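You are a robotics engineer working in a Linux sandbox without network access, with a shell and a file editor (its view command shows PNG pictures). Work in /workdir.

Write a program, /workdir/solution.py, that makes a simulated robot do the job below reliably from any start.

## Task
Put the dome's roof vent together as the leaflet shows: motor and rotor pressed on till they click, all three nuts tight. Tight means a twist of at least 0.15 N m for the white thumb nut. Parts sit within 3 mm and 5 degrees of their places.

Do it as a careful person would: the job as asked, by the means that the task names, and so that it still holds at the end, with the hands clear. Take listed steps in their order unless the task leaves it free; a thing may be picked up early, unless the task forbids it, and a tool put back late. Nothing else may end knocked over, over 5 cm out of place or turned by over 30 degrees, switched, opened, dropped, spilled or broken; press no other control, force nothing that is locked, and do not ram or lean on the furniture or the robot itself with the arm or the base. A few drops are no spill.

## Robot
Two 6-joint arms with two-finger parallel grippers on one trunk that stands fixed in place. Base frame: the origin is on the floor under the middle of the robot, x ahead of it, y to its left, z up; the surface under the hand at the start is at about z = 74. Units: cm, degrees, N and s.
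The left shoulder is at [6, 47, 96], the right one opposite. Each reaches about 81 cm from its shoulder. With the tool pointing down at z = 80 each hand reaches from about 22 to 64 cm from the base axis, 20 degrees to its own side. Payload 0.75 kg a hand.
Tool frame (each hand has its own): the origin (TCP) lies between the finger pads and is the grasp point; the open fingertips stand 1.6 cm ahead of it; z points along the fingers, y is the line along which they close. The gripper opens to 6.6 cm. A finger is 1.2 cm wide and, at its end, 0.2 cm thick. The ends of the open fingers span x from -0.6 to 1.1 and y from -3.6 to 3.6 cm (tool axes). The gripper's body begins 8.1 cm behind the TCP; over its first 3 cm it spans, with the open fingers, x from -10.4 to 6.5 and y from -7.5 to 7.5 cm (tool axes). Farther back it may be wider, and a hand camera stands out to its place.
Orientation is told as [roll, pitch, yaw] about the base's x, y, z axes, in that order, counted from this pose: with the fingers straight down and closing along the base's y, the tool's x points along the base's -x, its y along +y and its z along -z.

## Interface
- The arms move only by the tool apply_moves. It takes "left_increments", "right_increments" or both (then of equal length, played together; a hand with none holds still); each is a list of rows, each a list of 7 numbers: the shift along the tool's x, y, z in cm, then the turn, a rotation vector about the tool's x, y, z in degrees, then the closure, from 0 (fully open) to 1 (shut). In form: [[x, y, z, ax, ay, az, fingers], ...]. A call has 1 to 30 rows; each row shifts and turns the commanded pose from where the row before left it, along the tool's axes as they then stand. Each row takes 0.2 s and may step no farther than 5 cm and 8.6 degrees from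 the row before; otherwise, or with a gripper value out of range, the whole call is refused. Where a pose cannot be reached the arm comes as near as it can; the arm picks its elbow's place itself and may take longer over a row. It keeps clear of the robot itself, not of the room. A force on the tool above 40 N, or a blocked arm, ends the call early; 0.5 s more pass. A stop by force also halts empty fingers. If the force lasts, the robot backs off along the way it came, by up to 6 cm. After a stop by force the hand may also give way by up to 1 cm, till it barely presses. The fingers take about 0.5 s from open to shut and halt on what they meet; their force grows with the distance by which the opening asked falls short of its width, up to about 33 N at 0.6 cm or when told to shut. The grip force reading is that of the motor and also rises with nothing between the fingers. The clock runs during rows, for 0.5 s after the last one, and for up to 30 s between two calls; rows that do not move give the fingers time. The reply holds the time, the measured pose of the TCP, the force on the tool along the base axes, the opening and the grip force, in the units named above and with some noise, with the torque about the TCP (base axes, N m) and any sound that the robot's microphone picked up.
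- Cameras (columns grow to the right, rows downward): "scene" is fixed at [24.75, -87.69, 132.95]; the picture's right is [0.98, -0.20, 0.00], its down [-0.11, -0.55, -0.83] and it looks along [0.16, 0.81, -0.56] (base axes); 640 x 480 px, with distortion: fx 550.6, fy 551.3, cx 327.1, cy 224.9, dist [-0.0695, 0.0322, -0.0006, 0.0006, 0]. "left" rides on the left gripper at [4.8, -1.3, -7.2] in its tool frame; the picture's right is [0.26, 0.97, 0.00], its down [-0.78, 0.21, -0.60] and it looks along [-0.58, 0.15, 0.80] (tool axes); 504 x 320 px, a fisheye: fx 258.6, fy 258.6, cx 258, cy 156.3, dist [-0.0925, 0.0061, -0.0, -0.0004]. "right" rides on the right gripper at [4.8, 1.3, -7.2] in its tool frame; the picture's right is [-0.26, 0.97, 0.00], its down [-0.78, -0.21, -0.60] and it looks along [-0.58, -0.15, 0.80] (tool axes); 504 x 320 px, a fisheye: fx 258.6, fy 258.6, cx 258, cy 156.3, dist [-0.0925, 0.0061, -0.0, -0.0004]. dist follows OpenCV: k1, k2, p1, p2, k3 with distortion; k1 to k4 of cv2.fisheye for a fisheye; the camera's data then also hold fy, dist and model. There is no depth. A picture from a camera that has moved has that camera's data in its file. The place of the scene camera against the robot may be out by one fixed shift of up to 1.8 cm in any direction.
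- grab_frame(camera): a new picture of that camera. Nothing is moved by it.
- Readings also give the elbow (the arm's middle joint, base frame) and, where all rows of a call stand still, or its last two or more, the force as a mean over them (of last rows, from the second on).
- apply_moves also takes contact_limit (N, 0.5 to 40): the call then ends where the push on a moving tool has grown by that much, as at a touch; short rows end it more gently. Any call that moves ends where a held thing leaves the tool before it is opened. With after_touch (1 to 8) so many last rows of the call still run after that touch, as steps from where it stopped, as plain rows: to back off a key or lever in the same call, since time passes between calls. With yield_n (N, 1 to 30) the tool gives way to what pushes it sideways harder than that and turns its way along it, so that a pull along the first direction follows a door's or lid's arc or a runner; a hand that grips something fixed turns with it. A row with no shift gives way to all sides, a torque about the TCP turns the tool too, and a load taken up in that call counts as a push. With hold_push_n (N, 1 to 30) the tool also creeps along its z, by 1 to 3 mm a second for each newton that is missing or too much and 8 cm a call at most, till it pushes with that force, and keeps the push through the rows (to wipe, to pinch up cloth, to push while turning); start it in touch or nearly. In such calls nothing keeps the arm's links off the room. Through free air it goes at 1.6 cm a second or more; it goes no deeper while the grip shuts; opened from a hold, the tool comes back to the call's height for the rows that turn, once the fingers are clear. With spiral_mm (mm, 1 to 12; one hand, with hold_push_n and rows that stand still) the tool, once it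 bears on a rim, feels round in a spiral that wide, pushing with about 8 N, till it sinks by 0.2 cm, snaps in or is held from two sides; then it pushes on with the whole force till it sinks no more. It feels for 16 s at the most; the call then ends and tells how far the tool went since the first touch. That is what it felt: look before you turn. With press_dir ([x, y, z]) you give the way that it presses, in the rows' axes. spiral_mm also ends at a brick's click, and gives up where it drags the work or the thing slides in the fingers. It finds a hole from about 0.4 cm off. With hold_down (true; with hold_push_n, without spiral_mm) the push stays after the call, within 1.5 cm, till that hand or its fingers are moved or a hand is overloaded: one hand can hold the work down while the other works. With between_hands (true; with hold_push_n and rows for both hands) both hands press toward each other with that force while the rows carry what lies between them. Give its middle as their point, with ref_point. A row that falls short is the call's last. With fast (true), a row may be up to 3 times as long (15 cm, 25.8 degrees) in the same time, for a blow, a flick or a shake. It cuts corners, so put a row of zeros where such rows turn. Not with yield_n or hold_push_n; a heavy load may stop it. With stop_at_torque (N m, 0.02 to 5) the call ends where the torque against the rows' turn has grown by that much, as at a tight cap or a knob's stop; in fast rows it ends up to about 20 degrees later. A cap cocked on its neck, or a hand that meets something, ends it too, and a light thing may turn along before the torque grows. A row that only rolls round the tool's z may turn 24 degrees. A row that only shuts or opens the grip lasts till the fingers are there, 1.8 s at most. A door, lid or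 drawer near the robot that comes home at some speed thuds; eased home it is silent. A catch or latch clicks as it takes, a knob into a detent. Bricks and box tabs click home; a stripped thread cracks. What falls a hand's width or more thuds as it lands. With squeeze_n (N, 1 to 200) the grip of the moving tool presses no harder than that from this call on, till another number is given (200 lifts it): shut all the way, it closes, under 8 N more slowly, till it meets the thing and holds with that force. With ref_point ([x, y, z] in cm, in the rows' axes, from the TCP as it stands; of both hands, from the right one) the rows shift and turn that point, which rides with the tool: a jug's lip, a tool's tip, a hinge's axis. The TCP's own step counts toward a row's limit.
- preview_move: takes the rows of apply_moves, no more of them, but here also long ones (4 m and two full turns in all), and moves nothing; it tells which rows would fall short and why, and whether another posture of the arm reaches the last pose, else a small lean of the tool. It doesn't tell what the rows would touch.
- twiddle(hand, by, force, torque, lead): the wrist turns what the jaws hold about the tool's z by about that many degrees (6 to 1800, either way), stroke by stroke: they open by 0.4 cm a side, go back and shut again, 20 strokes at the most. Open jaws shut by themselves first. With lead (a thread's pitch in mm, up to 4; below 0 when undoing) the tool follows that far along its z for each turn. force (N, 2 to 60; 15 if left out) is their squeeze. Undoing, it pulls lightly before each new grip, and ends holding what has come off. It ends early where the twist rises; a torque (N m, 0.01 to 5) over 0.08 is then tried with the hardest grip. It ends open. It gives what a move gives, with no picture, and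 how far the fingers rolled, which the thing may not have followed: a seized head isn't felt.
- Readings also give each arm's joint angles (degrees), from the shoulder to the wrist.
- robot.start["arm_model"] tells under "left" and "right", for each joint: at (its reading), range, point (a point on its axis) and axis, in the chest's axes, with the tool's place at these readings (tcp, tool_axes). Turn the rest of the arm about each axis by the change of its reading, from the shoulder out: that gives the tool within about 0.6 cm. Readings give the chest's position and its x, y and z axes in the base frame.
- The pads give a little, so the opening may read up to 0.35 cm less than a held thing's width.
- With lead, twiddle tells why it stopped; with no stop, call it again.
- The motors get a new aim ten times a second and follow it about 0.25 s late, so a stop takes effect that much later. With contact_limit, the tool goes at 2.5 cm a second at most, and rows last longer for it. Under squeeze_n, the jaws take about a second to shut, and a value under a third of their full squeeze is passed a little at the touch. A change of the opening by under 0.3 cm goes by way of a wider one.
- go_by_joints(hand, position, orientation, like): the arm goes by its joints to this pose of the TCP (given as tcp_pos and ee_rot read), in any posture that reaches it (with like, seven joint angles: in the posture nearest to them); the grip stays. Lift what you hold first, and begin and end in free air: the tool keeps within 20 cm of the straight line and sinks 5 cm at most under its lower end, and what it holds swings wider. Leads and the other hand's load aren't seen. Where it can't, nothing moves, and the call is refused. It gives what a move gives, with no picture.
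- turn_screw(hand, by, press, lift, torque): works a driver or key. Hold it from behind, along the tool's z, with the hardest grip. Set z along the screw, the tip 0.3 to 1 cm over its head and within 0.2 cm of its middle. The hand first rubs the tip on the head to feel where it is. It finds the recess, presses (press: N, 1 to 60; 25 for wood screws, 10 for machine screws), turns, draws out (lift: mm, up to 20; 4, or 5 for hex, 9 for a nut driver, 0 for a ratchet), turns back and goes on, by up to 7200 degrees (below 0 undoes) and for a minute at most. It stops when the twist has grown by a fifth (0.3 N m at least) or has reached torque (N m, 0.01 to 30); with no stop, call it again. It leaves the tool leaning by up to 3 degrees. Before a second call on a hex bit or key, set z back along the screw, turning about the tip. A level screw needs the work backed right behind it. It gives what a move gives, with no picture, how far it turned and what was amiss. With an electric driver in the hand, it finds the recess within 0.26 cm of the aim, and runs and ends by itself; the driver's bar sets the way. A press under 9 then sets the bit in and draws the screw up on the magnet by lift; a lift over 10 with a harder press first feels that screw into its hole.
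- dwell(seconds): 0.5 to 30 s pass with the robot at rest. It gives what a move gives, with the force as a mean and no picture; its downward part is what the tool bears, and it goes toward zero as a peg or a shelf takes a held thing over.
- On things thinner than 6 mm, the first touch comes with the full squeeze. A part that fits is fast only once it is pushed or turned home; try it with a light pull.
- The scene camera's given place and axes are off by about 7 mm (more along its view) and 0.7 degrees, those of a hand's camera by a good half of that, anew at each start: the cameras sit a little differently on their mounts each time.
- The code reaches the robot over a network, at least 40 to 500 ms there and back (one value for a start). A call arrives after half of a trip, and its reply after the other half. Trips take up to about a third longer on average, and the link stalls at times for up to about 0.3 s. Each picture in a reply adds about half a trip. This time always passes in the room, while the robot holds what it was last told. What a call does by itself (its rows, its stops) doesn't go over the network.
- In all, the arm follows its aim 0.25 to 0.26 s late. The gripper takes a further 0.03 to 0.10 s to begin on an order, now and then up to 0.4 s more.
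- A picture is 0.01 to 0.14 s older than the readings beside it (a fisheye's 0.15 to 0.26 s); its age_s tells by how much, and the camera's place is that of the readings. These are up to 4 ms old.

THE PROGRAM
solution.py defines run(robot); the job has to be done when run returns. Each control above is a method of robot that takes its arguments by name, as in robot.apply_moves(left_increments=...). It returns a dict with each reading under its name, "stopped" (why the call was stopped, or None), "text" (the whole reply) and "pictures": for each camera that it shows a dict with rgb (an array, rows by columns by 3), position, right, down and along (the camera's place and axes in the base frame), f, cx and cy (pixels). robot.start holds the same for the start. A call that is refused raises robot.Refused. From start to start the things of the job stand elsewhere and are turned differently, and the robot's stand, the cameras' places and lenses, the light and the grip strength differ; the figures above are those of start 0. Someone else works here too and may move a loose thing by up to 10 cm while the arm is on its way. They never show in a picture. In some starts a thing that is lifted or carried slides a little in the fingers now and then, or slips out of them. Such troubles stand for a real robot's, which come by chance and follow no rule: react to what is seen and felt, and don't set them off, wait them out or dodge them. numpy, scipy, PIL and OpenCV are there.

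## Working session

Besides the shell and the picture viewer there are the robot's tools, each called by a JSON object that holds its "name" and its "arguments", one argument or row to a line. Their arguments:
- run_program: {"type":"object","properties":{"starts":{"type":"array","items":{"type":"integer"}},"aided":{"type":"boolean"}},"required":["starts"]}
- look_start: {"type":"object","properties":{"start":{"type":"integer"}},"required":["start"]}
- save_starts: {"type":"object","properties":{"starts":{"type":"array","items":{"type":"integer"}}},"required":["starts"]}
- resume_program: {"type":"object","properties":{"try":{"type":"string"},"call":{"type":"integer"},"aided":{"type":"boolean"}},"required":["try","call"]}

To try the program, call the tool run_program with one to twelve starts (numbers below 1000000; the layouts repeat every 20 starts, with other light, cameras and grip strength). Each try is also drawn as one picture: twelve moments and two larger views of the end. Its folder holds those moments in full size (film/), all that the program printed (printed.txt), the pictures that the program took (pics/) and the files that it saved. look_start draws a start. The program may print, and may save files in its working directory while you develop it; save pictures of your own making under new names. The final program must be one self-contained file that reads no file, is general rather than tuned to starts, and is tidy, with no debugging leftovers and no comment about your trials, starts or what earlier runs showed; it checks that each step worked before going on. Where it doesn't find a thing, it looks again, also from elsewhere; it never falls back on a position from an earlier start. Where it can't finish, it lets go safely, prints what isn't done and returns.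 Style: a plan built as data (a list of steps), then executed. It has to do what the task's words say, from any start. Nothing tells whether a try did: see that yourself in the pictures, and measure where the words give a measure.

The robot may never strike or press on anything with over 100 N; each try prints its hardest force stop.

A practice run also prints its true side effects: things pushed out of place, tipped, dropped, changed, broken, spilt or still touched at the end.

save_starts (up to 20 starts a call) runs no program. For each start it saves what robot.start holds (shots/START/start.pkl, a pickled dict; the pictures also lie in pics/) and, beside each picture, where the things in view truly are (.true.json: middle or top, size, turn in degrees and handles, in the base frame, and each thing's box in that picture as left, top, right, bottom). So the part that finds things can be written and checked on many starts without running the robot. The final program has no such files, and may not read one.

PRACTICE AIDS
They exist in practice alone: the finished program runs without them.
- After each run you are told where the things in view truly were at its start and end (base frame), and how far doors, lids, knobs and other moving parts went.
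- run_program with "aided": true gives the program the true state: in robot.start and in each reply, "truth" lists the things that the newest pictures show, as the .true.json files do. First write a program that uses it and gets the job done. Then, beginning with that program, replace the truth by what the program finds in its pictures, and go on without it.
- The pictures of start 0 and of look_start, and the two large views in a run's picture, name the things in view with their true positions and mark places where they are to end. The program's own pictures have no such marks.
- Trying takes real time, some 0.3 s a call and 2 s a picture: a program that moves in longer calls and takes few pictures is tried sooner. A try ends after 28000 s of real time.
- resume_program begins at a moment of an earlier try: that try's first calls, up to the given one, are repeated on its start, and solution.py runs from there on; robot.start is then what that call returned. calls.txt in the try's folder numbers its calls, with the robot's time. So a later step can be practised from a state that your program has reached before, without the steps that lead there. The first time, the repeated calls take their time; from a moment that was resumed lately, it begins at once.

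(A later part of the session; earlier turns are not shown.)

```bash
cd /workdir; cat src/d_parts.py src/e_hand.py
```

```text
# ---------------------------------------------------------------- the parts (cm, origin under the middle)

FLANGE_TOP, CUP_FLOOR, CUP_TOP, LEDGE, RIM_TOP, POST_TOP, STUD_TOP = 0.7, 0.8, 1.7, 3.4, 4.2, 6.24, 7.5
MOTOR_TOP, SHAFT_TOP, HUB_TOP, SCREEN_TOP, PLATE_TOP, KNOB_TOP, NUT_TOP = 2.43, 3.5, 1.93, 2.73, 0.38, 2.02, 1.65
STUDS = [6.8 * heading(angle) for angle in (0, 120, 240)]


def housing_shape():
    shape = Shape().ring(8.21, FLANGE_TOP, 1, count=96, name="flange").ring(5.61, LEDGE, 1, side=1)
    shape.ring(4.757, RIM_TOP, -1, count=72).ring(5.057, RIM_TOP, 1, count=72)
    shape.ring(2.018, CUP_TOP, 1, count=36, name="cup").ring(1.56, CUP_TOP, -1, side=-1, count=24)
    shape.solid(4.79, 5.03, 0, RIM_TOP).solid(4.8, 5.6, LEDGE - 0.3, LEDGE).solid(1.68, 1.95, 0, CUP_TOP)
    for stud in STUDS:
        shape.wall(0.703, 1.2, POST_TOP - 0.5, at=stud, count=10, name="post")
        shape.ring(0.66, POST_TOP, 1, at=stud, count=14, name="post")
        shape.solid(0, 0.68, 0, POST_TOP, stud).solid(0, 0.25, 0, STUD_TOP, stud)
        for side in (1, -1):
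            offset = 0.31 * side * np.cross(UP, unit(stud)) + 0.67 * UP
            shape.line(2.3 * unit(stud) + offset, 4.4 * unit(stud) + offset, -side, name="spoke")
    return shape


def motor_shape():
    shape = Shape().ring(1.49, MOTOR_TOP, name="top").ring(1.535, 0, side=1, count=24)
    shape.ring(1.6, 2.02, side=1, name="band").ring(1.6, 1.235, side=1, name="band")
    return shape.wall(1.6, 0.4, 2.0).solid(0, 1.45, 0, MOTOR_TOP).solid(0, 0.17, 0, SHAFT_TOP)


def rotor_shape():
    shape = Shape().ring(1.187, HUB_TOP, count=32, name="hub").solid(0, 1.15, 0, HUB_TOP)
    for angle in range(0, 360, 72):
        root_low, tip_low, tip_high, root_high = np.array(
            [[2, -1.19, 0.19], [4.067, -1.666, 0.18], [4.067, 1.666, 0.87], [2, 1.19, 0.84]]) @ turn([0, 0, angle]).T
        shape.line(root_low, tip_low).line(tip_low, tip_high, count=7).line(tip_high, root_high)
    return shape


def screen_shape():
    inner, outer, foot = 5.18, 5.557, 0.06
    shape = Shape().ring(outer, SCREEN_TOP, -1, side=-1, count=96).ring(inner, SCREEN_TOP, 1, side=1, count=96)
    shape.ring(outer, foot, -1, side=1, count=96).ring(inner, foot, 1, side=-1, count=96)
    return shape.solid(inner, outer, foot, SCREEN_TOP)


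def hood_shape():
    shape = Shape().ring(8.215, PLATE_TOP, 1, count=96, name="plate").ring(2.08, KNOB_TOP, -1)
    shape.solid(0, 2.66, 0, KNOB_TOP).solid(0, 8.2, 0, PLATE_TOP)
    for angle in range(0, 360, 30):
        for radius, half, shade, count in ((5.475, 1.1, -1, 4), (3.03, 0.5, 1, 2)):
            middle, across = radius * heading(angle) + 0.435 * UP, half * heading(angle + 90)
            shape.line(middle - across, middle + across, shade, count)
        for side in (1, -1):
            along, offset = heading(angle + 15), 0.1 * side * heading(angle + 105) + 0.435 * UP
            shape.line(3.4 * along + offset, 5.4 * along + offset, -side, count=3)
    for stud in STUDS:
        shape.ring(0.33, PLATE_TOP, -1, at=stud, count=12, name="hole")
    return shape


def nut_shape():
    shape = Shape().ring(1.258, NUT_TOP, 1, name="top").ring(0.319, NUT_TOP, -1, count=16, name="hole")
    return shape.ring(1.258, 0.7, side=1, count=32).solid(0, 1.25, 0.7, NUT_TOP).solid(0, 0.7, 0, 0.7)


@dataclass(eq=False)
class Part:
    """A kind of part: its looks, how it is held and where it goes on the housing."""
    name: str
    shape: Shape
    radius: float
    height: float
    mark: tuple            # the ring by which it is spotted: radius, z, blur, colour weights, sidedness, contrast
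    least: float           # the lowest score of a fit that counts as seeing it
    period: float = 0.0    # the turn after which it looks the same, 0 if it is round
    opening: float = 6.6   # of the fingers as they come down on it
    width: float = 0.0     # of the fingers when they hold it
    hold: tuple = (0, 0, 0)  # where the fingertips go: ahead of, left of and above its origin
    most_tilt: float = 0.0  # of the hand that fits it
    entry: float = 0.0     # height at which it first meets what it goes on
    seat: float = 0.0      # height at which it belongs

    def spread(self, shift, angle):
        """The likely error of its pose, for a fit."""
        return [shift, shift, shift, angle, angle, 2 * angle if self.period else 0.1]


LIGHT, ORANGE = np.ones(3) / 3, np.array([1.0, 0.0, -1.0])
HOUSING = Part("housing", housing_shape(), 8.2, 8.3, (8.2, 0.7, 0.2, LIGHT, 1, 0.03), 0.56, 120)
MOTOR = Part("motor", motor_shape(), 1.6, SHAFT_TOP, (1.5, 2.4, 0.12, LIGHT, 2, 0.015), 0.55,
             opening=5.5, width=3.06, hold=(0.0, 0, 1.3), most_tilt=8, entry=CUP_TOP, seat=CUP_FLOOR)
ROTOR = Part("rotor", rotor_shape(), 4.4, HUB_TOP, (4.2, 0.5, 0.9, ORANGE, 1, 0.15), 0.6, 72,
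             opening=5.0, width=2.24, hold=(0.0, 0, 1.15), most_tilt=8, entry=CUP_FLOOR + SHAFT_TOP, seat=3.3)
SCREEN = Part("screen", screen_shape(), 5.6, SCREEN_TOP, (5.4, 1.4, 0.3, LIGHT, 2, 0.03), 0.58,
              opening=3.0, width=0.32, hold=(0.0, -5.37, 1.4), most_tilt=8, entry=RIM_TOP, seat=LEDGE)
HOOD = Part("hood", hood_shape(), 8.2, KNOB_TOP, (5.5, 0.44, 0.3, -ORANGE, 1, 0.05), 0.55, 120,
            opening=6.6, width=5.25, hold=(0.2, 0, 0.85), most_tilt=38, entry=STUD_TOP, seat=POST_TOP)
NUT = Part("nut", nut_shape(), 1.3, NUT_TOP, (1.26, 1.65, 0.12, LIGHT, 1, 0.03), 0.72,
           opening=4.5, width=2.33, hold=(-0.1, 0, 0.5), most_tilt=2, entry=STUD_TOP, seat=POST_TOP + PLATE_TOP)

WITH_MOTOR = HOUSING.shape.carrying(MOTOR.shape, MOTOR.seat)
WITH_ROTOR = HOUSING.shape.carrying(Shape().solid(0, 4.3, 0.2, 0.8).solid(0, 1.2, 0, HUB_TOP), ROTOR.seat)
WITH_SCREEN = WITH_ROTOR.carrying(SCREEN.shape, SCREEN.seat)
WITH_HOOD = WITH_SCREEN.carrying(HOOD.shape, HOOD.seat)


# ---------------------------------------------------------------- finding parts

TABLE = 74.0
CELL = 0.2
BENCH = np.stack(np.meshgrid(np.arange(18, 68, CELL), np.arange(-54, 26, CELL), [TABLE]), -1)[:, :, 0]


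def hints(picture, part, lift=0.0, count=6):
    """The spots on the bench, or lift above it, where the picture looks most like the part's ring."""
    radius, z, blur, tint, sidedness, faint = part.mark
    pixels = picture.project(apply(inverse(picture.camera), BENCH + (lift + z) * UP))
    flat = cv2.GaussianBlur(np.log(sample(picture.smooth, pixels) + 25) @ tint, (0, 0), blur / CELL)
    along_y, along_x = np.gradient(flat * blur / CELL)
    slope = along_x + 1j * along_y
    field = (slope / np.hypot(np.abs(slope), faint)) ** sidedness * picture.shows(pixels)
    steps = CELL * np.arange(-int(1.5 * radius / CELL), int(1.5 * radius / CELL) + 1)
    inward = -steps - 1j * steps[:, None]
    ring = np.exp(-0.5 * ((np.abs(inward) - radius) / (0.08 + 0.025 * radius)) ** 2)
    kernel = ring * np.exp(1j * sidedness * np.angle(inward)) / ring.sum()
    score = sum(cv2.filter2D(half(field), -1, half(kernel), borderType=cv2.BORDER_CONSTANT) for half in (np.real, np.imag))
    spots = []
    while len(spots) < count and score.max() > 0.25:
        spots.append(BENCH[np.unravel_index(score.argmax(), score.shape)])
        score[norm(BENCH - spots[-1]) < max(2.0, 0.5 * radius)] = 0
    return [spot + lift * UP for spot in spots]


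def track(sight, guess, spread, reach, reaches=(6, 4, 3, 2, 2)):
    """The best fit within reach pixels of a guess."""
    starts = [guess, sweep(sight, guess, reach)[1]]
    return max((Fit([sight], start, spread, reaches, guess) for start in starts), key=lambda fit: fit.score)


def recognise(sight, spot, period):
    """The best fit of a roughly upright shape near a spot, whichever way it is turned."""
    _, centred = sweep(sight, pose(spot), 12)
    turned = [centred @ pose(rotation=turn([0, 0, yaw])) for yaw in np.arange(-period / 2, period / 2, 5)] or [centred]
    starts = sorted((sweep(sight, place, 4) for place in turned), key=lambda found: -found[0])[:8]
    spread = [2, 2, 0.4, 2, 2, 10 if period else 0.1]
    return max((Fit([sight], start, spread) for _, start in starts), key=lambda fit: fit.score)


def tinge(sight, place, radius, z):
    """The colour, as logarithms, on the near side of a ring about an upright part."""
    to_camera = inverse(sight.camera) @ place
    towards = bearing(inverse(to_camera)[:3, 3])
    points = [radius * heading(towards + angle) + z * UP for angle in range(-50, 51, 10)]
    return np.median(np.log(sample(sight.picture.smooth, sight.picture.project(apply(to_camera, points))) + 25), 0)


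def convincing(sight, part, fit):
    """Whether a fit shows the part itself and not something like it."""
    eye = apply(inverse(fit.place), sight.camera[:3, 3])
    if fit.score < part.least or norm(eye) > 52 or fit.count < 0.5 * sight.shape.outline(eye)[-1].sum():
        return False
    if part is MOTOR:
        return (tinge(sight, fit.place, 1.6, 1.63) - tinge(sight, fit.place, 2.8, 0)) @ ORANGE < -0.12
    if part is ROTOR:
        return (tinge(sight, fit.place, 0.7, HUB_TOP) - tinge(sight, fit.place, 5.5, 0)) @ ORANGE > 0.15
    return part is not NUT or fit.share("hole") > 0.6


def sightings(picture, part, shape=None, near=(), lift=0.0):
    """Fits of all parts of a kind that stand upright in a picture, the clearest first."""
    sight, found = Sight(picture, shape or part.shape), []
    fits = [recognise(sight, spot, part.period) for spot in [*near, *hints(picture, part, lift, 7 if part.radius < 2 else 3)]]
    for fit in sorted(fits, key=lambda fit: -fit.score):
        if convincing(sight, part, fit) and all(apart(fit.place, other.place) > 2 for other in found):
            found.append(fit)
    return found if part is NUT else found[:1]


# ---------------------------------------------------------------- the hands

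FULL_WIDTH = 6.6
FINGER_TIP = 1.6
PAD_MIDDLE = 0.37
WRIST_LENGTH = 20.0
ARM_REACH = 58.0
STIFFNESS = 15.0  # N for each cm by which the tool is told to go below what it rests on
USUAL_LAG = np.array([[-0.2, -1.7, -0.45, -0.3, -0.35, -0.3], [0.2, 0.2, 0.55, 0.3, 0.3, 0.3]])
FINGER_HULLS = [  # x, distance outward from the pad, z
    [(-0.12, 0, 1.6), (0.86, 0, 1.6), (0.86, 0.22, 1.6), (-1.3, 0.32, -1.7), (1.51, 0.32, -1.7), (1.51, 1.65, -1.7)],
    [(-1.3, 0.32, -1.7), (1.51, 0.32, -1.7), (1.51, 1.65, -1.7), (-2.3, 0.6, -4.4), (2.05, 0.6, -4.4), (2.05, 2.8, -4.4)],
    [(-2.3, 0.6, -4.4), (2.5, 0.65, -4.4), (2.52, 2.8, -4.25), (3.0, 0.7, -5.3), (3.0, 2.9, -5.3),
     (-2.9, 0.6, -7.0), (2.0, 0.6, -7.5), (2.0, 4.0, -7.0), (-2.9, 4.0, -7.0)],
]
GRIPPER_BODY = [(x, y, -8.1) for x in (-10.4, -6, 6.5) for y in (-2.5, 2.5)] + [(x, y, -8.1) for x in (-3, 3) for y in (-7.5, 7.5)]


class Trouble(Exception):
    """Something did not go as it should have."""


def fingers_shape(width):
    shape = Shape()
    for side in (1, -1):
        back_root, back_tip, tip_back, tip_front, front_tip, front_root = (
            (x, side * (width / 2 + y), z) for x, y, z in (
                (-2.2, 0.57, -4.17), (-0.18, 0.012, 1.43), (0.1, 0, FINGER_TIP), (0.7, 0, FINGER_TIP),
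                (0.89, 0.29, 1.43), (1.505, 1.64, -1.67)))
        shape.line(back_root, back_tip, side, 16).line(tip_back, tip_front, side, 6).line(front_tip, front_root, side, 16)
    return shape


def finger_hulls(width):
    """The corners, in the tool's frame, of the convex pieces of both fingers."""
    return [(np.array(hull) + [0, width / 2, 0]) * [1, side, 1] for hull in FINGER_HULLS for side in (1, -1)]


class Arm:
    """The kinematics of one arm."""

    def __init__(self, model, chest):
        self.live = [index for index, (low, high) in enumerate(model["range"]) if high > low]
        self.rest = np.array(model["at"])[self.live]
        self.points = apply(chest, np.array(model["point"])[self.live])
        self.axes = unit(np.array(model["axis"])[self.live] @ chest[:3, :3].T)
        self.home = chest @ pose(model["tcp"], Rotation.from_matrix(np.array(model["tool_axes"]).T).as_matrix())
        self.shoulder = self.points[1]

    def forward(self, joints):
        """The tool's pose and its change per degree of each joint."""
        frame, axes, points = np.eye(4), [], []
        rotations = Rotation.from_rotvec(self.axes * np.radians(joints - self.rest)[:, None]).as_matrix()
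        for axis, point, rotation in zip(self.axes, self.points, rotations):
            axes.append(frame[:3, :3] @ axis)
            points.append(apply(frame, point))
            frame = frame @ pose(point - rotation @ point, rotation)
        frame = frame @ self.home
        return frame, np.hstack([np.radians(np.cross(axes, frame[:3, 3] - np.array(points))), axes]).T

    def solve(self, target, joints):
        for _ in range(60):
            frame, jacobian = self.forward(joints)
            step = np.linalg.solve(jacobian.T @ jacobian + 1e-5 * np.eye(6), jacobian.T @ gap(target, frame))
            joints = joints + step * min(1, 10 / max(np.abs(step).max(), 1e-9))
            if np.abs(step).max() < 1e-3:
                break
        return joints


class Hand:
    """One arm with its gripper and camera.

    Its joints truly stand at their readings plus `bias`, and friction leaves each behind its
    command by `lag[0]` when it turns one way and by `lag[1]` the other way. Both are learnt on the go.
    `load` is the part in its fingers and `grasp` the pose of that part in the tool's frame.
    """

    def __init__(self, robot, side):
        start = robot.start
        self.robot, self.side = robot, side
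        self.arm = Arm(start["arm_model"][side], pose(start["chest position"], np.array(start["chest axes"]).T))
        self.bias, self.bias_spread = np.zeros(6), np.diag([0.5, 1.0, 1.0, 2.0, 2.0, 0.5]) ** 2
        self.lag = USUAL_LAG
        self.load, self.grasp, self.clicks = None, np.eye(4), 0
        self.read(start)
        self.command = self.arm.forward(self.joints)[0]
        self.opening = self.width
        picture = Picture(start["pictures"][side])
        self.mount = self.given_mount = inverse(self.command) @ picture.camera
        self.calibrated = self.calibrate(picture)

    def read(self, reply):
        """Notes the readings of a reply."""
        axes = Rotation.from_euler("xyz", reply[self.side + "_ee_rot"], degrees=True).as_matrix() @ FINGERS_DOWN
        joints = np.array(reply[self.side + "_joint angles"])[self.arm.live]
        self.joints = self.arm.solve(pose(reply[self.side + "_tcp_pos"], axes), joints)
        self.width = reply[self.side + "_width"]
        self.force = np.array(reply[self.side + "_ft_force"])
        self.twist = -float(np.array(reply[self.side + "_torque"]) @ axes[:, 2])

    @property
    def tool(self):
        return self.arm.forward(self.joints + self.bias)[0]

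    def facing(self, place):
        """The direction in which the arm points when it reaches for a place."""
        return bearing(place[:3, 3] - self.arm.shoulder)

    def reaches(self, tool):
        """Whether the arm gets to a pose and to a little above it."""
        wrist = apply(tool, [0, 0, -WRIST_LENGTH]) - self.arm.shoulder
        return 16 < norm(wrist) < ARM_REACH and norm(wrist + 6 * UP) < ARM_REACH

    def bulk(self, width):
        """Points, in the tool's frame, that bound the gripper and its load from below."""
        points = [GRIPPER_BODY, *finger_hulls(width)]
        if self.load:
            points.append(apply(self.grasp, [self.load.radius * heading(angle) for angle in range(0, 360, 20)]))
        return np.concatenate(points)

    # seeing

    def look(self):
        """A new picture from the hand's camera, with the fingers masked."""
        picture = Picture(self.call("grab_frame", camera=self.side)["pictures"][self.side])
        self.joints = self.arm.solve(picture.camera @ inverse(self.given_mount), self.joints)
        if not self.calibrated and not self.load:
            self.calibrated = self.calibrate(picture)
        picture.camera = self.tool @ self.mount
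        self.mask_fingers(picture)
        return picture

    def mask_fingers(self, picture):
        mask = np.zeros_like(picture.usable)
        for corners in finger_hulls(self.width):
            points = corners + np.linspace(0, 1, 5)[:, None, None, None] * (corners[:, None] - corners)
            pixels = picture.project(apply(inverse(self.mount), points.reshape(-1, 3)))
            cv2.fillConvexPoly(mask, cv2.convexHull(np.round(pixels).astype(np.int32)), 1)
        picture.usable[cv2.dilate(mask, np.ones((7, 7), np.uint8)) > 0] = 0

    def calibrate(self, picture):
        """Finds how the camera sits on its mount from the outlines of the empty fingers."""
        sight = Sight(picture, fingers_shape(self.width), self.mount)
        starts = [sweep(sight, pose(depth * self.mount[:3, 2]), 24) for depth in np.arange(-1.2, 1.3, 0.3)]
        fits = [Fit([sight], start, [0.4, 0.4, 0.4, 0.3, 0.3, 0.3], expected=np.eye(4))
                for _, start in sorted(starts, key=lambda found: -found[0])[:3]]
        best = max(fits, key=lambda fit: fit.score)
        if best.score > 0.75:
            self.mount = inverse(best.place) @ self.mount
        return best.score > 0.75

    def level(self, place):
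        """Corrects the bias so that a thing seen at place stands flat on the table; gives its new pose."""
        tool, jacobian = self.arm.forward(self.joints + self.bias)
        jacobian[:3] += np.radians(np.cross(jacobian[3:].T, place[:3, 3] - tool[:3, 3])).T
        miss = np.append(TABLE - place[2, 3], gap(upright(place), place)[3:5])
        slopes, spread = jacobian[2:5], self.bias_spread + np.diag([0, 0.1, 0.15, 0.4, 0.4, 0]) ** 2
        gain = spread @ slopes.T @ np.linalg.inv(slopes @ spread @ slopes.T + np.diag([0.1, 0.3, 0.3]) ** 2)
        self.bias, self.bias_spread = self.bias + gain @ miss, spread - gain @ slopes @ spread
        return self.tool @ inverse(tool) @ place

    # moving

    def call(self, control, **arguments):
        """Runs one of the robot's controls and notes what it read and heard."""
        reply = getattr(self.robot, control)(**arguments)
        heard = str(reply.get("heard"))
        self.clicks += ("snap" in heard or "click" in heard) - ("pop" in heard)
        if self.side + "_tcp_pos" in reply:
            self.read(reply)
        return reply

    def play(self, steps, **options):
        """Plays steps of the tool as rows; gives the reason if they were cut short."""
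        closure = float(np.clip(1 - self.opening / FULL_WIDTH, 0, 1))
        rows = [np.round([*step[:3, 3], *turn_of(step), closure], 5).tolist() for step in steps]
        for first in range(0, len(rows), 30):
            reply = self.call("apply_moves", **{self.side + "_increments": rows[first:first + 30]}, **options)
            reason = reply["stopped"] or next((key for key in reply if "out of reach" in key), None)
            if reason:
                self.command = self.arm.forward(self.joints)[0]
                return reason
        return None

    def send(self, commands, **options):
        """Takes the commanded pose through a list of poses."""
        steps = [inverse(before) @ after for before, after in zip([self.command] + commands, commands)]
        self.command = commands[-1]
        reason = self.play(steps, **options)
        if self.load and (self.width < 0.4 * self.load.width or "left the tool" in str(reason)):
            lost, self.load = self.load, None
            raise Trouble(f"the {lost.name} left the fingers")
        if reason:
            raise Trouble(f"the {self.side} hand was stopped ({reason})")

    def follow(self, path, free=True):
        """Takes the joints along a path, commanding each ahead of its friction."""
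        commands = [self.command]
        for before, after in zip([self.joints] + path, path):
            forward = np.clip((after - before) * len(path) / 0.1 + 0.5, 0, 1)
            command = self.arm.forward(after + self.lag[0] + forward * (self.lag[1] - self.lag[0]))[0]
            commands += between(commands[-1], command, 4.8, 8.4)
        self.send(commands[1:])
        if free:
            short = np.clip(path[-1] - self.joints, -1, 1)
            learnt = self.lag + short * (0.1 + 0.2 * np.array([1 - forward, forward]))
            self.lag = np.sort(np.clip(learnt, USUAL_LAG - 1.5, USUAL_LAG + 1.5), 0)

    def move(self, *targets, step=3.5, free=True):
        """Goes in straight lines through the targets, at step cm a row."""
        frames, path = [self.tool], [self.joints]
        for target in targets:
            frames += between(frames[-1], target, step, 7.5)
        for frame in frames[1:]:
            path.append(self.arm.solve(frame, path[-1] + self.bias) - self.bias)
        self.follow(path[1:], free)

    def trim(self, target, rise=0.0, free=True):
        """Takes up a small sideways miss with the wrist, which sticks less, while the arm only rises or sinks."""
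        joints = self.arm.solve(shifted(self.tool, rise * UP), self.joints + self.bias)
        tool, jacobian = self.arm.forward(joints)
        slopes, miss = jacobian[[0, 1, 5], 3:] * [[1], [1], [0.1]], gap(target, tool)[[0, 1, 5]] * [1, 1, 0.1]
        wrist = np.append(np.zeros(3), np.linalg.solve(slopes.T @ slopes + 0.002 * np.eye(3), slopes.T @ miss))
        self.follow(list(np.linspace(self.joints, joints - self.bias, int(abs(rise) / 0.2) + 2)[1:] + wrist), free)

    def settle(self, target, within=0.06, height=0.15, tries=6):
        """Goes to a pose, and again until the readings agree with it."""
        for _ in range(tries):
            miss = gap(target, self.tool)
            if abs(miss[2]) > height or norm(miss[:2]) > max(0.3, within) or norm(miss[3:]) > 1.2:
                self.move(target, step=1.5)
            elif norm(miss[:2]) > within:
                self.trim(target)
            else:
                return

    def bear(self, force):
        """Pushes down by about so many newtons more than now."""
        self.send(between(self.command, shifted(self.command, -force / STIFFNESS * UP), 0.25, 8))

    def roll(self, angle, rate=23.5, **options):
        """Rolls the tool about the axis of its load, or its own; tells whether it got all the way."""
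        count = int(abs(angle) / rate) + 1
        pivot = np.append(self.grasp[:2, 3], 0) if self.load else np.zeros(3)
        self.command = self.command @ pose(pivot, turn([0, 0, angle])) @ pose(-pivot)
        return not self.play([pose(rotation=turn([0, 0, angle / count]))] * count, ref_point=pivot.tolist(), **options)

    def grip(self, width):
        """Opens or shuts the fingers to a width."""
        self.opening, self.load = width, None
        self.send([self.command])
```

```bash
cd /workdir; cat src/a_geometry.py src/b_picture.py src/c_fit.py dev/spy.py dev/opt.py dev/build.py
```

```text
from dataclasses import dataclass

import cv2
import numpy as np
from scipy.spatial.transform import Rotation

UP = np.array([0.0, 0.0, 1.0])
FINGERS_DOWN = np.diag([-1.0, 1.0, -1.0])


# ---------------------------------------------------------------- geometry

def turn(vector):
    """Rotation matrix of a rotation vector in degrees."""
    return Rotation.from_rotvec(np.radians(np.asarray(vector, float))).as_matrix()


def turn_of(matrix):
    """Rotation vector, in degrees, of a rotation matrix."""
    return Rotation.from_matrix(matrix[:3, :3]).as_rotvec(degrees=True)


def pose(position=(0, 0, 0), rotation=None):
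    result = np.eye(4)
    result[:3, 3] = position
    if rotation is not None:
        result[:3, :3] = rotation
    return result


def inverse(frame):
    return pose(-frame[:3, :3].T @ frame[:3, 3], frame[:3, :3].T)


def apply(frame, points):
    return np.asarray(points, float) @ frame[:3, :3].T + frame[:3, 3]


def norm(vectors):
    return np.linalg.norm(vectors, axis=-1)


def unit(vectors):
    return vectors / np.maximum(norm(vectors), 1e-9)[..., None]


def wrap(angle, period=360.0):
    return (angle + period / 2) % period - period / 2


def bearing(vector):
    return float(np.degrees(np.arctan2(vector[1], vector[0])))


def heading(angle):
    return np.array([np.cos(np.radians(angle)), np.sin(np.radians(angle)), 0.0])


def swing(source, target):
    """The shortest rotation that takes one unit vector to another."""
    axis = np.cross(source, target)
    return turn(unit(axis) * np.degrees(np.arctan2(norm(axis), source @ target)))


def lean_of(frame):
    """Angle between a frame's z axis and the z axis it is given in."""
    return float(np.degrees(np.arccos(np.clip(frame[2, 2], -1, 1))))


def apart(frame, other):
    """Distance between two frames as seen from above."""
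    return float(norm(frame[:2, 3] - other[:2, 3]))


def gap(target, frame):
    """Shift (cm) and turn (degrees) from a frame to a target, along the base's axes."""
    return np.concatenate([target[:3, 3] - frame[:3, 3], turn_of(target[:3, :3] @ frame[:3, :3].T)])


def shifted(frame, shift, spin=(0, 0, 0)):
    """The frame moved along, and turned about, the base's axes."""
    return pose(frame[:3, 3] + shift, turn(spin) @ frame[:3, :3])


def between(frame, target, step, angle):
    """Poses on the straight way to a target, at most step cm and angle degrees apart."""
    way = gap(target, frame)
    count = int(max(norm(way[:3]) / step, norm(way[3:]) / angle)) + 1
    return [shifted(frame, *np.split(way * index / count, 2)) for index in range(1, count + 1)]


def upright(frame):
    """The frame turned by the least angle that makes its z axis point up."""
    return pose(frame[:3, 3], swing(frame[:3, 2], UP) @ frame[:3, :3])


def hand_axes(yaw, tilt=0.0):
    """Tool axes with the fingers down, raised by tilt towards the direction yaw."""
    return turn([0, 0, yaw]) @ turn([0, -tilt, 0]) @ FINGERS_DOWN


# ---------------------------------------------------------------- pictures

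class Picture:
    """One picture with its lens, its camera's pose and a mask of usable pixels."""

    def __init__(self, data):
        self.rgb = np.asarray(data["rgb"]).astype(np.float32)
        self.smooth, self.blurred = (cv2.GaussianBlur(self.rgb, (0, 0), width) for width in (0.6, 1.2))
        self.focal = np.array([data["f"], data.get("fy", data["f"])], float)
        self.middle = np.array([data["cx"], data["cy"]], float)
        self.dist = np.array(data.get("dist", np.zeros(5)), float)
        self.fisheye = data.get("model") == "fisheye"
        axes = np.column_stack([data["right"], data["down"], data["along"]])
        self.camera = pose(data["position"], Rotation.from_matrix(axes).as_matrix())
        rows, columns = np.indices(self.rgb.shape[:2])
        self.usable = np.ones(rows.shape, np.uint8)
        if self.fisheye:
            self.usable[np.hypot(columns - self.middle[0], rows - self.middle[1]) > 0.985 * self.focal[0]] = 0

    def project(self, points):
        """Pixels of points given in the camera's frame."""
        flat, depth, k = points[..., :2], points[..., 2], self.dist
        if self.fisheye:
            radius = np.maximum(norm(flat), 1e-9)
            angle = np.minimum(np.arctan2(radius, depth), 1.6)
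            a2 = angle ** 2
            bent = flat * (angle * (1 + a2 * (k[0] + a2 * (k[1] + a2 * (k[2] + a2 * k[3])))) / radius)[..., None]
        else:
            flat = flat / np.maximum(depth, 1e-3)[..., None]
            x, y = flat[..., 0], flat[..., 1]
            r2 = x * x + y * y
            gain = 1 + r2 * (k[0] + r2 * (k[1] + r2 * k[4]))
            bent = np.stack([x * gain + 2 * k[2] * x * y + k[3] * (r2 + 2 * x * x),
                             y * gain + 2 * k[3] * x * y + k[2] * (r2 + 2 * y * y)], -1)
        return bent * self.focal + self.middle

    def ray(self, pixel):
        """Unit vector, in the camera's frame, through a pixel."""
        matrix = np.array([[self.focal[0], 0, self.middle[0]], [0, self.focal[1], self.middle[1]], [0, 0, 1]])
        undistort = cv2.fisheye.undistortPoints if self.fisheye else cv2.undistortPoints
        flat = undistort(np.array(pixel, float).reshape(1, 1, 2), matrix, self.dist)
        return unit(np.append(flat.ravel(), 1.0))

    def shows(self, pixels):
        return sample(self.usable, pixels, cv2.INTER_NEAREST, cv2.BORDER_CONSTANT) > 0


def sample(image, pixels, mode=cv2.INTER_LINEAR, border=cv2.BORDER_REPLICATE):
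    """Values of an image at an array of pixels."""
    flat = pixels.reshape(-1, 2).astype(np.float32)
    padded = np.zeros((len(flat) // 1024 + 1, 1024, 2), np.float32)
    padded.reshape(-1, 2)[:len(flat)] = flat
    values = cv2.remap(image, padded, None, mode, borderMode=border)
    return values.reshape((-1,) + image.shape[2:])[:len(flat)].reshape(pixels.shape[:-1] + image.shape[2:])


# ---------------------------------------------------------------- outlines and their fit to pictures

class Shape:
    """The edges of a part made of upright round pieces, and the solids that hide them.

    An edge's shade is +1 where it is lighter on its left (inside, for a ring), -1 where
    it is darker there and 0 where that depends on the light.
    """

    def __init__(self):
        self.edges, self.solids = [], []

    def ring(self, radius, z, shade=0, side=0, at=(0, 0), count=48, name=""):
        """A level circle; side +1 keeps the half that faces the camera, -1 the other."""
        angles = (np.arange(count) + 0.5) * 2 * np.pi / count
        outward = np.column_stack([np.cos(angles), np.sin(angles), np.zeros(count)])
        points = outward * radius + [at[0], at[1], z]
        tangents = np.cross(UP, outward)

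        def trace(eye):
            facing = np.sum(outward * (eye - points), 1)
            return points, tangents, facing * side >= 0
        self.edges.append((trace, shade, name))
        return self

    def wall(self, radius, low, high, shade=0, at=(0, 0), count=5, name=""):
        """The two upright borders of a cylinder."""
        heights = np.tile(np.linspace(low, high, count), 2)
        hands = np.repeat([1.0, -1.0], count)

        def trace(eye):
            towards = eye[:2] - at[:2]
            angles = np.arctan2(towards[1], towards[0]) + hands * np.arccos(radius / max(norm(towards), radius))
            points = np.column_stack([at[0] + radius * np.cos(angles), at[1] + radius * np.sin(angles), heights])
            return points, hands[:, None] * UP, np.full(2 * count, norm(towards) > radius + 0.15 * (eye[2] - high))
        self.edges.append((trace, shade, name))
        return self

    def line(self, start, end, shade=0, count=5, name=""):
        start, end = np.array(start, float), np.array(end, float)
        points = start + ((np.arange(count) + 0.5) / count)[:, None] * (end - start)
        tangents = np.tile(unit(end - start), (count, 1))
        self.edges.append((lambda eye: (points, tangents, np.ones(count, bool)), shade, name))
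        return self

    def solid(self, inner, outer, low, high, at=(0, 0)):
        self.solids.append((np.array(at[:2], float), inner, outer, low, high))
        return self

    def carrying(self, other, z):
        """A new shape: this one with another standing at height z on its axis."""
        def raised(trace):
            def moved(eye):
                points, tangents, shown = trace(eye - z * UP)
                return points + z * UP, tangents, shown
            return moved
        both = Shape()
        both.edges = self.edges + [(raised(trace), shade, name) for trace, shade, name in other.edges]
        both.solids = self.solids + [(*solid[:3], solid[3] + z, solid[4] + z) for solid in other.solids]
        return both

    def hides(self, points, eye, margin=-0.04):
        """Which points lie behind the solids, these grown by margin."""
        hidden = np.zeros(len(points), bool)
        way = eye - points
        rise = np.where(np.abs(way[:, 2]) < 1e-6, 1e-6, way[:, 2])
        for at, inner, outer, low, high in self.solids:
            ends = np.sort([(low - margin - points[:, 2]) / rise, (high + margin - points[:, 2]) / rise], 0).clip(0, 1)
            offset = points[:, :2] - at
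            closest = (-np.sum(offset * way[:, :2], 1) / np.maximum(np.sum(way[:, :2] ** 2, 1), 1e-9)).clip(*ends)
            least, first, last = (norm(offset + way[:, :2] * part[:, None]) for part in (closest, *ends))
            hidden |= (ends[1] > ends[0]) & (least < outer + margin) & (np.maximum(first, last) > inner - margin)
        return hidden

    def outline(self, eye):
        """Points, tangents, shades, names and visibility of the edges as seen from eye."""
        traces = [trace(eye) for trace, _, _ in self.edges]
        points, tangents, shown = (np.concatenate(column) for column in zip(*traces))
        sizes = [len(trace[0]) for trace in traces]
        shades = np.repeat([edge[1] for edge in self.edges], sizes)
        names = np.repeat([edge[2] for edge in self.edges], sizes)
        return points, tangents, shades, names, shown & ~self.hides(points, eye)


class Sight:
    """A shape in one picture; poses are given in a frame in which the camera stands at `camera`."""

    def __init__(self, picture, shape, camera=None, covers=()):
        self.picture, self.shape, self.covers = picture, shape, covers
        self.camera = picture.camera if camera is None else camera

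    def trace(self, place):
        """The visible edge points of the shape standing at place."""
        to_camera = inverse(self.camera) @ place
        eye = inverse(to_camera)[:3, 3]
        points, tangents, shades, names, shown = self.shape.outline(eye)
        for shape, other in self.covers:
            across = inverse(other) @ place
            shown &= ~shape.hides(apply(across, points), apply(across, eye), 0.12)
        pixels = self.picture.project(apply(to_camera, points))
        along = unit(self.picture.project(apply(to_camera, points + 0.01 * tangents)) - pixels)
        keep = np.flatnonzero(shown & self.picture.shows(pixels))
        left = np.column_stack([along[:, 1], -along[:, 0]])
        return Trace(to_camera, keep, points[keep], pixels[keep], left[keep], shades[keep], names[keep])

    def match(self, trace, reach):
        """For each traced point, the offset in pixels of the likeliest edge within reach, and its weight."""
        steps = np.arange(-reach - 1, reach + 1.01, 0.5)
        spots = trace.pixels[:, None] + steps[:, None] * trace.left[:, None]
        along = trace.left[:, None, ::-1] * [1, -1]
        values = sum(sample(self.picture.smooth, spots + shift * along) for shift in (-1.0, 0.0, 1.0)) / 3
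        slope = values[:, 2:] - values[:, :-2]
        size = edge_size(slope, trace.shades[:, None]) * self.picture.shows(spots[:, 1:-1])
        before, here, after = size[:, :-2], size[:, 1:-1], size[:, 2:]
        contrast = here / (values[:, 2:-2].mean(2) + 25) * ((here >= before) & (here > after))
        best = np.argmax(np.sqrt(contrast) * np.exp(-0.5 * (steps[2:-2] / (0.7 * reach)) ** 2), 1)
        rows = np.arange(len(best))
        a, b, c = before[rows, best], here[rows, best], after[rows, best]
        offsets = steps[2:-2][best] + np.clip(0.25 * (c - a) / np.maximum(2 * b - a - c, 1e-6), -0.25, 0.25)
        return offsets, np.clip((contrast[rows, best] - 0.015) / 0.06, 0, 1)


class Trace:
    def __init__(self, to_camera, index, points, pixels, left, shades, names):
        self.to_camera, self.index, self.points, self.pixels = to_camera, index, points, pixels
        self.left, self.shades, self.names = left, shades, names


def edge_size(slope, shades):
    """Size of a colour slope, or zero where it runs against the expected shade."""
    return np.sqrt(np.mean(slope ** 2, -1)) * (slope.mean(-1) * shades >= 0)


class Fit:
    """The pose at which shapes' edges lie on those of their pictures.

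    spread holds the pose's likely error around `expected` (cm along and degrees about its own
    axes). score is the share of the visible edge points that were found.
    """

    def __init__(self, sights, start, spread, reaches=(6, 4, 3, 2, 2), expected=None):
        self.place = start
        expected = start if expected is None else expected
        stiffness = 1 / np.asarray(spread, float) ** 2
        for reach in reaches:
            slopes, offsets, weights, _ = self.measure(sights, reach)
            drift = inverse(expected) @ self.place
            drift = np.concatenate([drift[:3, 3], turn_of(drift)])
            step = np.zeros(6)
            for width in np.array([0.8, 0.5, 0.35, 0.3]) * reach:
                trust = weights / (1 + ((offsets - slopes @ step) / width) ** 2) ** 2
                normal = slopes.T @ (slopes * trust[:, None]) + np.diag(stiffness)
                step = np.linalg.solve(normal, slopes.T @ (trust * offsets) - stiffness * drift)
            self.place = self.place @ pose(step[:3], turn(step[3:]))
        _, offsets, weights, self.names = self.measure(sights, 3)
        self.found = np.minimum(2 * weights, 1) * np.exp(-0.5 * (offsets / 0.9) ** 2)
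        self.count = len(offsets)
        self.score = float(self.found.sum() / max(self.count, 15))
        self.error = np.sqrt(np.diag(np.linalg.inv(normal)))

    def measure(self, sights, reach):
        columns = []
        for sight in sights:
            trace = sight.trace(self.place)
            moves = [np.broadcast_to(axis, trace.points.shape) for axis in np.eye(3)]
            moves += [np.radians(np.cross(axis, trace.points)) for axis in np.eye(3)]
            moved = sight.picture.project(apply(trace.to_camera, trace.points + 0.01 * np.array(moves)))
            slopes = np.sum((moved - trace.pixels) * trace.left, 2).T / 0.01
            columns.append((slopes, *sight.match(trace, reach), trace.names))
        return [np.concatenate(column) for column in zip(*columns)]

    def share(self, name):
        """Share of the visible points of the named edges that were found."""
        chosen = self.names == name
        return float(self.found[chosen].sum() / max(chosen.sum(), 3))


def sweep(sight, place, reach):
    """Slides the outline over the picture by up to reach pixels; gives the best score and pose."""
    trace = sight.trace(place)
    if len(trace.points) < 8:
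        return 0.0, place
    thin = slice(None, None, len(trace.points) // 160 + 1)
    steps = np.arange(-reach, reach + 0.1, 2.0)
    shifts = np.stack(np.meshgrid(steps, steps), -1).reshape(-1, 2)
    spots = trace.pixels[thin] + shifts[:, None]
    ahead, behind = (sample(sight.picture.blurred, spots + way * trace.left[thin]) for way in (1.5, -1.5))
    contrast = edge_size(ahead - behind, trace.shades[thin]) / ((ahead + behind).mean(2) / 2 + 25)
    shown = sight.picture.shows(spots)
    scores = np.sum(np.minimum(contrast / 0.2, 1) * shown, 1) / np.maximum(shown.sum(1), 0.8 * shown.shape[1])
    best = np.argmax(scores)
    middle = trace.pixels.mean(0)
    slide = swing(sight.picture.ray(middle), sight.picture.ray(middle + shifts[best]))
    centre = apply(trace.to_camera, trace.points.mean(0))
    return float(scores[best]), pose(sight.camera[:3, :3] @ (slide @ centre - centre)) @ place




import pickle, sys, time, traceback, os
np.set_printoptions(precision=2, suppress=True, linewidth=250)
LOG = []; ABORT = True; SPY = [None]; MAXTROUBLE = 99
def desc(T): return 'None' if T is None else '%s y%.1f t%s' % (T[:3, 3], bearing(T[:3, 0]), np.degrees(T[:2, 2]).round(1))
class Spy:
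    def __init__(self, robot):
        self._r = robot; self.Refused = robot.Refused; self.start = dict(robot.start); self.n = 0
        self.truth = robot.start.get('truth'); self.t = 0
        self.f = open('moves.txt', 'w'); SPY[0] = self
    def __getattr__(self, name):
        if name.startswith('__'): raise AttributeError(name)
        def call(**k):
            r = getattr(self._r, name)(**k); self.n += 1
            self.truth = r.get('truth', self.truth); self.t = r.get('t', self.t)
            if name != 'grab_frame' and 't' in r:
                s = 'left' if 'left_increments' in k or k.get('hand') == 'left' else 'right'
                extra = {a: b for a, b in r.items() if not a.startswith(('left_', 'right_', 'chest', 'stopped in', 'stops so far', 'left joints', 'right joints')) and a not in ('t', 'text', 'pictures', 'truth') and b is not None}
                st = [f.name for f in traceback.extract_stack() if f.name not in ('call', 'play', 'send', 'follow', 'wrapper')][-3:]
                print(self.n, r['t'], '/'.join(st), s[0], *['%s=%s' % (a[-4:], len(b) if 'incr' in a else np.round(b, 2)) for a, b in k.items()], r[s + '_tcp_pos'], r[s + '_ee_rot'], 'F', r[s + '_ft_force'], 'T', r[s + '_torque'], 'w', r[s + '_width'], r[s + '_gripper_force'], extra or '', file=self.f, flush=True)
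                if extra: print('   !', self.n, r['t'], name, extra)
                if ABORT and any(w in str(extra) for w in ('other arm', 'leant', 'blocked')): raise RuntimeError('abort')
            elif r.get('heard'): print('   !', self.n, name, r['heard'])
            return r
        return call
    def true(self, word):
        return [t for t in self.truth or [] if word in t['name']]
    def tell(self, *words):
        return ' | '.join('%s %s y%g t%g' % (t['name'].split()[-1], t['centre'], t['yaw'], t['tilt']) for w in words for t in self.true(w))
_look = Hand.look
def look(self):
    p = _look(self)
    LOG.append(dict(n=self.robot.n, side=self.side, rgb=p.rgb.astype(np.uint8), camera=p.camera.copy(), mount=self.mount.copy(), width=self.width, truth=self.robot.truth,
                    load=self.load and self.load.name, grasp=self.grasp.copy(), site=JOB[0].site, site_left=JOB[0].site_from_left, wanted=[w.name for w in JOB[0].wanted], turned=dict(JOB[0].turned),
                    lens=(p.focal, p.middle, p.dist), where=[f.name for f in traceback.extract_stack() if f.name != 'wrapper'][-7:-1]))
    return p
Hand.look = look
JOB = [None]
_track = track
def track(sight, guess, *a):
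    f = _track(sight, guess, *a); SC.append('%.2f/%d' % (f.score, f.count)); return f
_recognise = recognise
def recognise(*a, **k):
    f = _recognise(*a, **k)
    if f.score > .5: SC.append('r%.2f' % f.score)
    return f
SC = []
def short(x):
    if isinstance(x, Part): return x.name
    if isinstance(x, Hand): return x.side
    if isinstance(x, np.ndarray): return desc(x) if x.shape == (4, 4) else str(x)
    if isinstance(x, (list, tuple)): return '[' + ', '.join(map(short, x)) + ']'
    if isinstance(x, float): return '%.2f' % x
    return str(x) if isinstance(x, (int, str, bool, np.bool_)) else ''
def watch(name, before=False):
    fn = getattr(Job, name, None)
    if not fn: return
    def wrapper(self, *a, **k):
        spy = SPY[0]
        if before: print('>', spy.n, spy.t, name, *map(short, a)); return fn(self, *a, **k)
        SC.clear(); r = 'RAISED'
        try:
            r = fn(self, *a, **k); return r
        finally:
            R = self.right; w = R.load.name if R.load else next((x.name for x in a if isinstance(x, Part)), 'nut')
            tr = ' | '.join('%s y%g t%g' % (t['centre'], t['yaw'], t['tilt']) for t in spy.true(w) + spy.true('housing') if 'nut' not in t['name'] or min(norm(t['centre'][:2] - h.tool[:2, 3]) for h in (R, self.left)) < 4)
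            print('  ', spy.n, name, short(r), ' '.join(SC), 'G %s %s' % (R.grasp[:3, 3], np.degrees(R.grasp[:2, 2]).round(1)) if R.load else '', 'TRUE ' + tr if tr and name != 'notice' else '', 'b%s' % R.bias[1:5].round(1) if name == 'overlook' else '')
    setattr(Job, name, wrapper)
for _n in ('gauge', 'overlook', 'notice', 'sits', 'regrip_nut', 'take', 'see_nut', 'inspect'): watch(_n)
for _n in ('take', 'put_down', 'insert', 'press_home', 'start_nut', 'run_down', 'tighten', 'recover', 'stand_by', 'let_go', 'set_upright'): watch(_n, True)
PARTS = {p.name: p for p in (HOUSING, MOTOR, ROTOR, SCREEN, HOOD, NUT)}
SHAPES = [HOUSING.shape, WITH_MOTOR, WITH_ROTOR, WITH_SCREEN, WITH_HOOD]
class Pk(pickle.Pickler):
    def persistent_id(self, o):
        if isinstance(o, Part): return o.name
        if isinstance(o, Shape): return SHAPES.index(o)
class Upk(pickle.Unpickler):
    def persistent_load(self, i): return PARTS[i] if isinstance(i, str) else SHAPES[i]
def checkpoint(job, tag):
    d = {k: v for k, v in job.__dict__.items() if k not in ('left', 'right')}
    for h in (job.left, job.right): d[h.side] = {k: v for k, v in h.__dict__.items() if k not in ('robot', 'arm')}
    d['n'] = SPY[0].n; d['model'] = SPY[0].start['arm_model']
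    with open('ck%s.pkl' % tag, 'wb') as f: Pk(f).dump(d)
    print('CHECK', tag, SPY[0].n, 't', SPY[0].t, 'real %.0f' % (time.time() - T0), 'lag', job.right.lag.ravel().round(1))
RESUME = None; T0 = time.time(); LAST = 99
_init = Job.__init__
def init(self, robot):
    _init(self, robot); JOB[0] = self
    print([(h.calibrated, h.mount[:3, 3]) for h in (self.right, self.left)])
    if RESUME:
        d = Upk(open('/workdir/runs/%s/ck%d.pkl' % RESUME, 'rb')).load()
        for h in (self.left, self.right): h.__dict__.update(d.pop(h.side))
        robot.n = d.pop('n') + 3; d.pop('model'); self.__dict__.update(d)
Job.__init__ = init
_carry = carry_out
def carry_out(job, name, *a):
    i = [s[0] for s in PLAN].index(name)
    if RESUME and i < RESUME[1] or i > LAST: return True
    checkpoint(job, i); print('==', name)
    return _carry(job, name, *a)
def spied(main):
    def run(robot):
        spy = Spy(robot)
        if RESUME:
            spy.start = dict(robot.dwell(seconds=0.5))
            spy.start['arm_model'] = Upk(open('/workdir/runs/%s/ck%d.pkl' % RESUME, 'rb')).load()['model']
            spy.start['pictures'] = {c: robot.grab_frame(camera=c)['pictures'][c] for c in ('left', 'right')}
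        out = sys.stdout; sys.stdout = open('out.txt', 'w', buffering=1)
        try:
            main(spy)
        except Exception:
            traceback.print_exc(file=sys.stdout); traceback.print_exc(file=out)
        finally:
            sys.stdout = out
            for r in LOG: r['png'] = cv2.imencode('.png', r.pop('rgb'))[1]
            pickle.dump(LOG, open('log.pkl', 'wb'))
            print(''.join([l[:130] for l in open('out.txt') if l[0].isalpha() and not l.startswith('CHECK')][-8:]), 'real %.0f cpu %.0f' % (time.time() - T0, time.process_time()))
    return run
run = spied(run)
ATTEMPTS = 3
import sys,glob
parts=sorted(glob.glob('/workdir/src/*.py'))+['/workdir/dev/'+a for a in sys.argv[1:]]
open('/workdir/solution.py','w').write(''.join(open(f).read() for f in parts).rstrip()+'\n')
import py_compile;py_compile.compile('/workdir/solution.py',cfile='/tmp/x.pyc',doraise=True)
```

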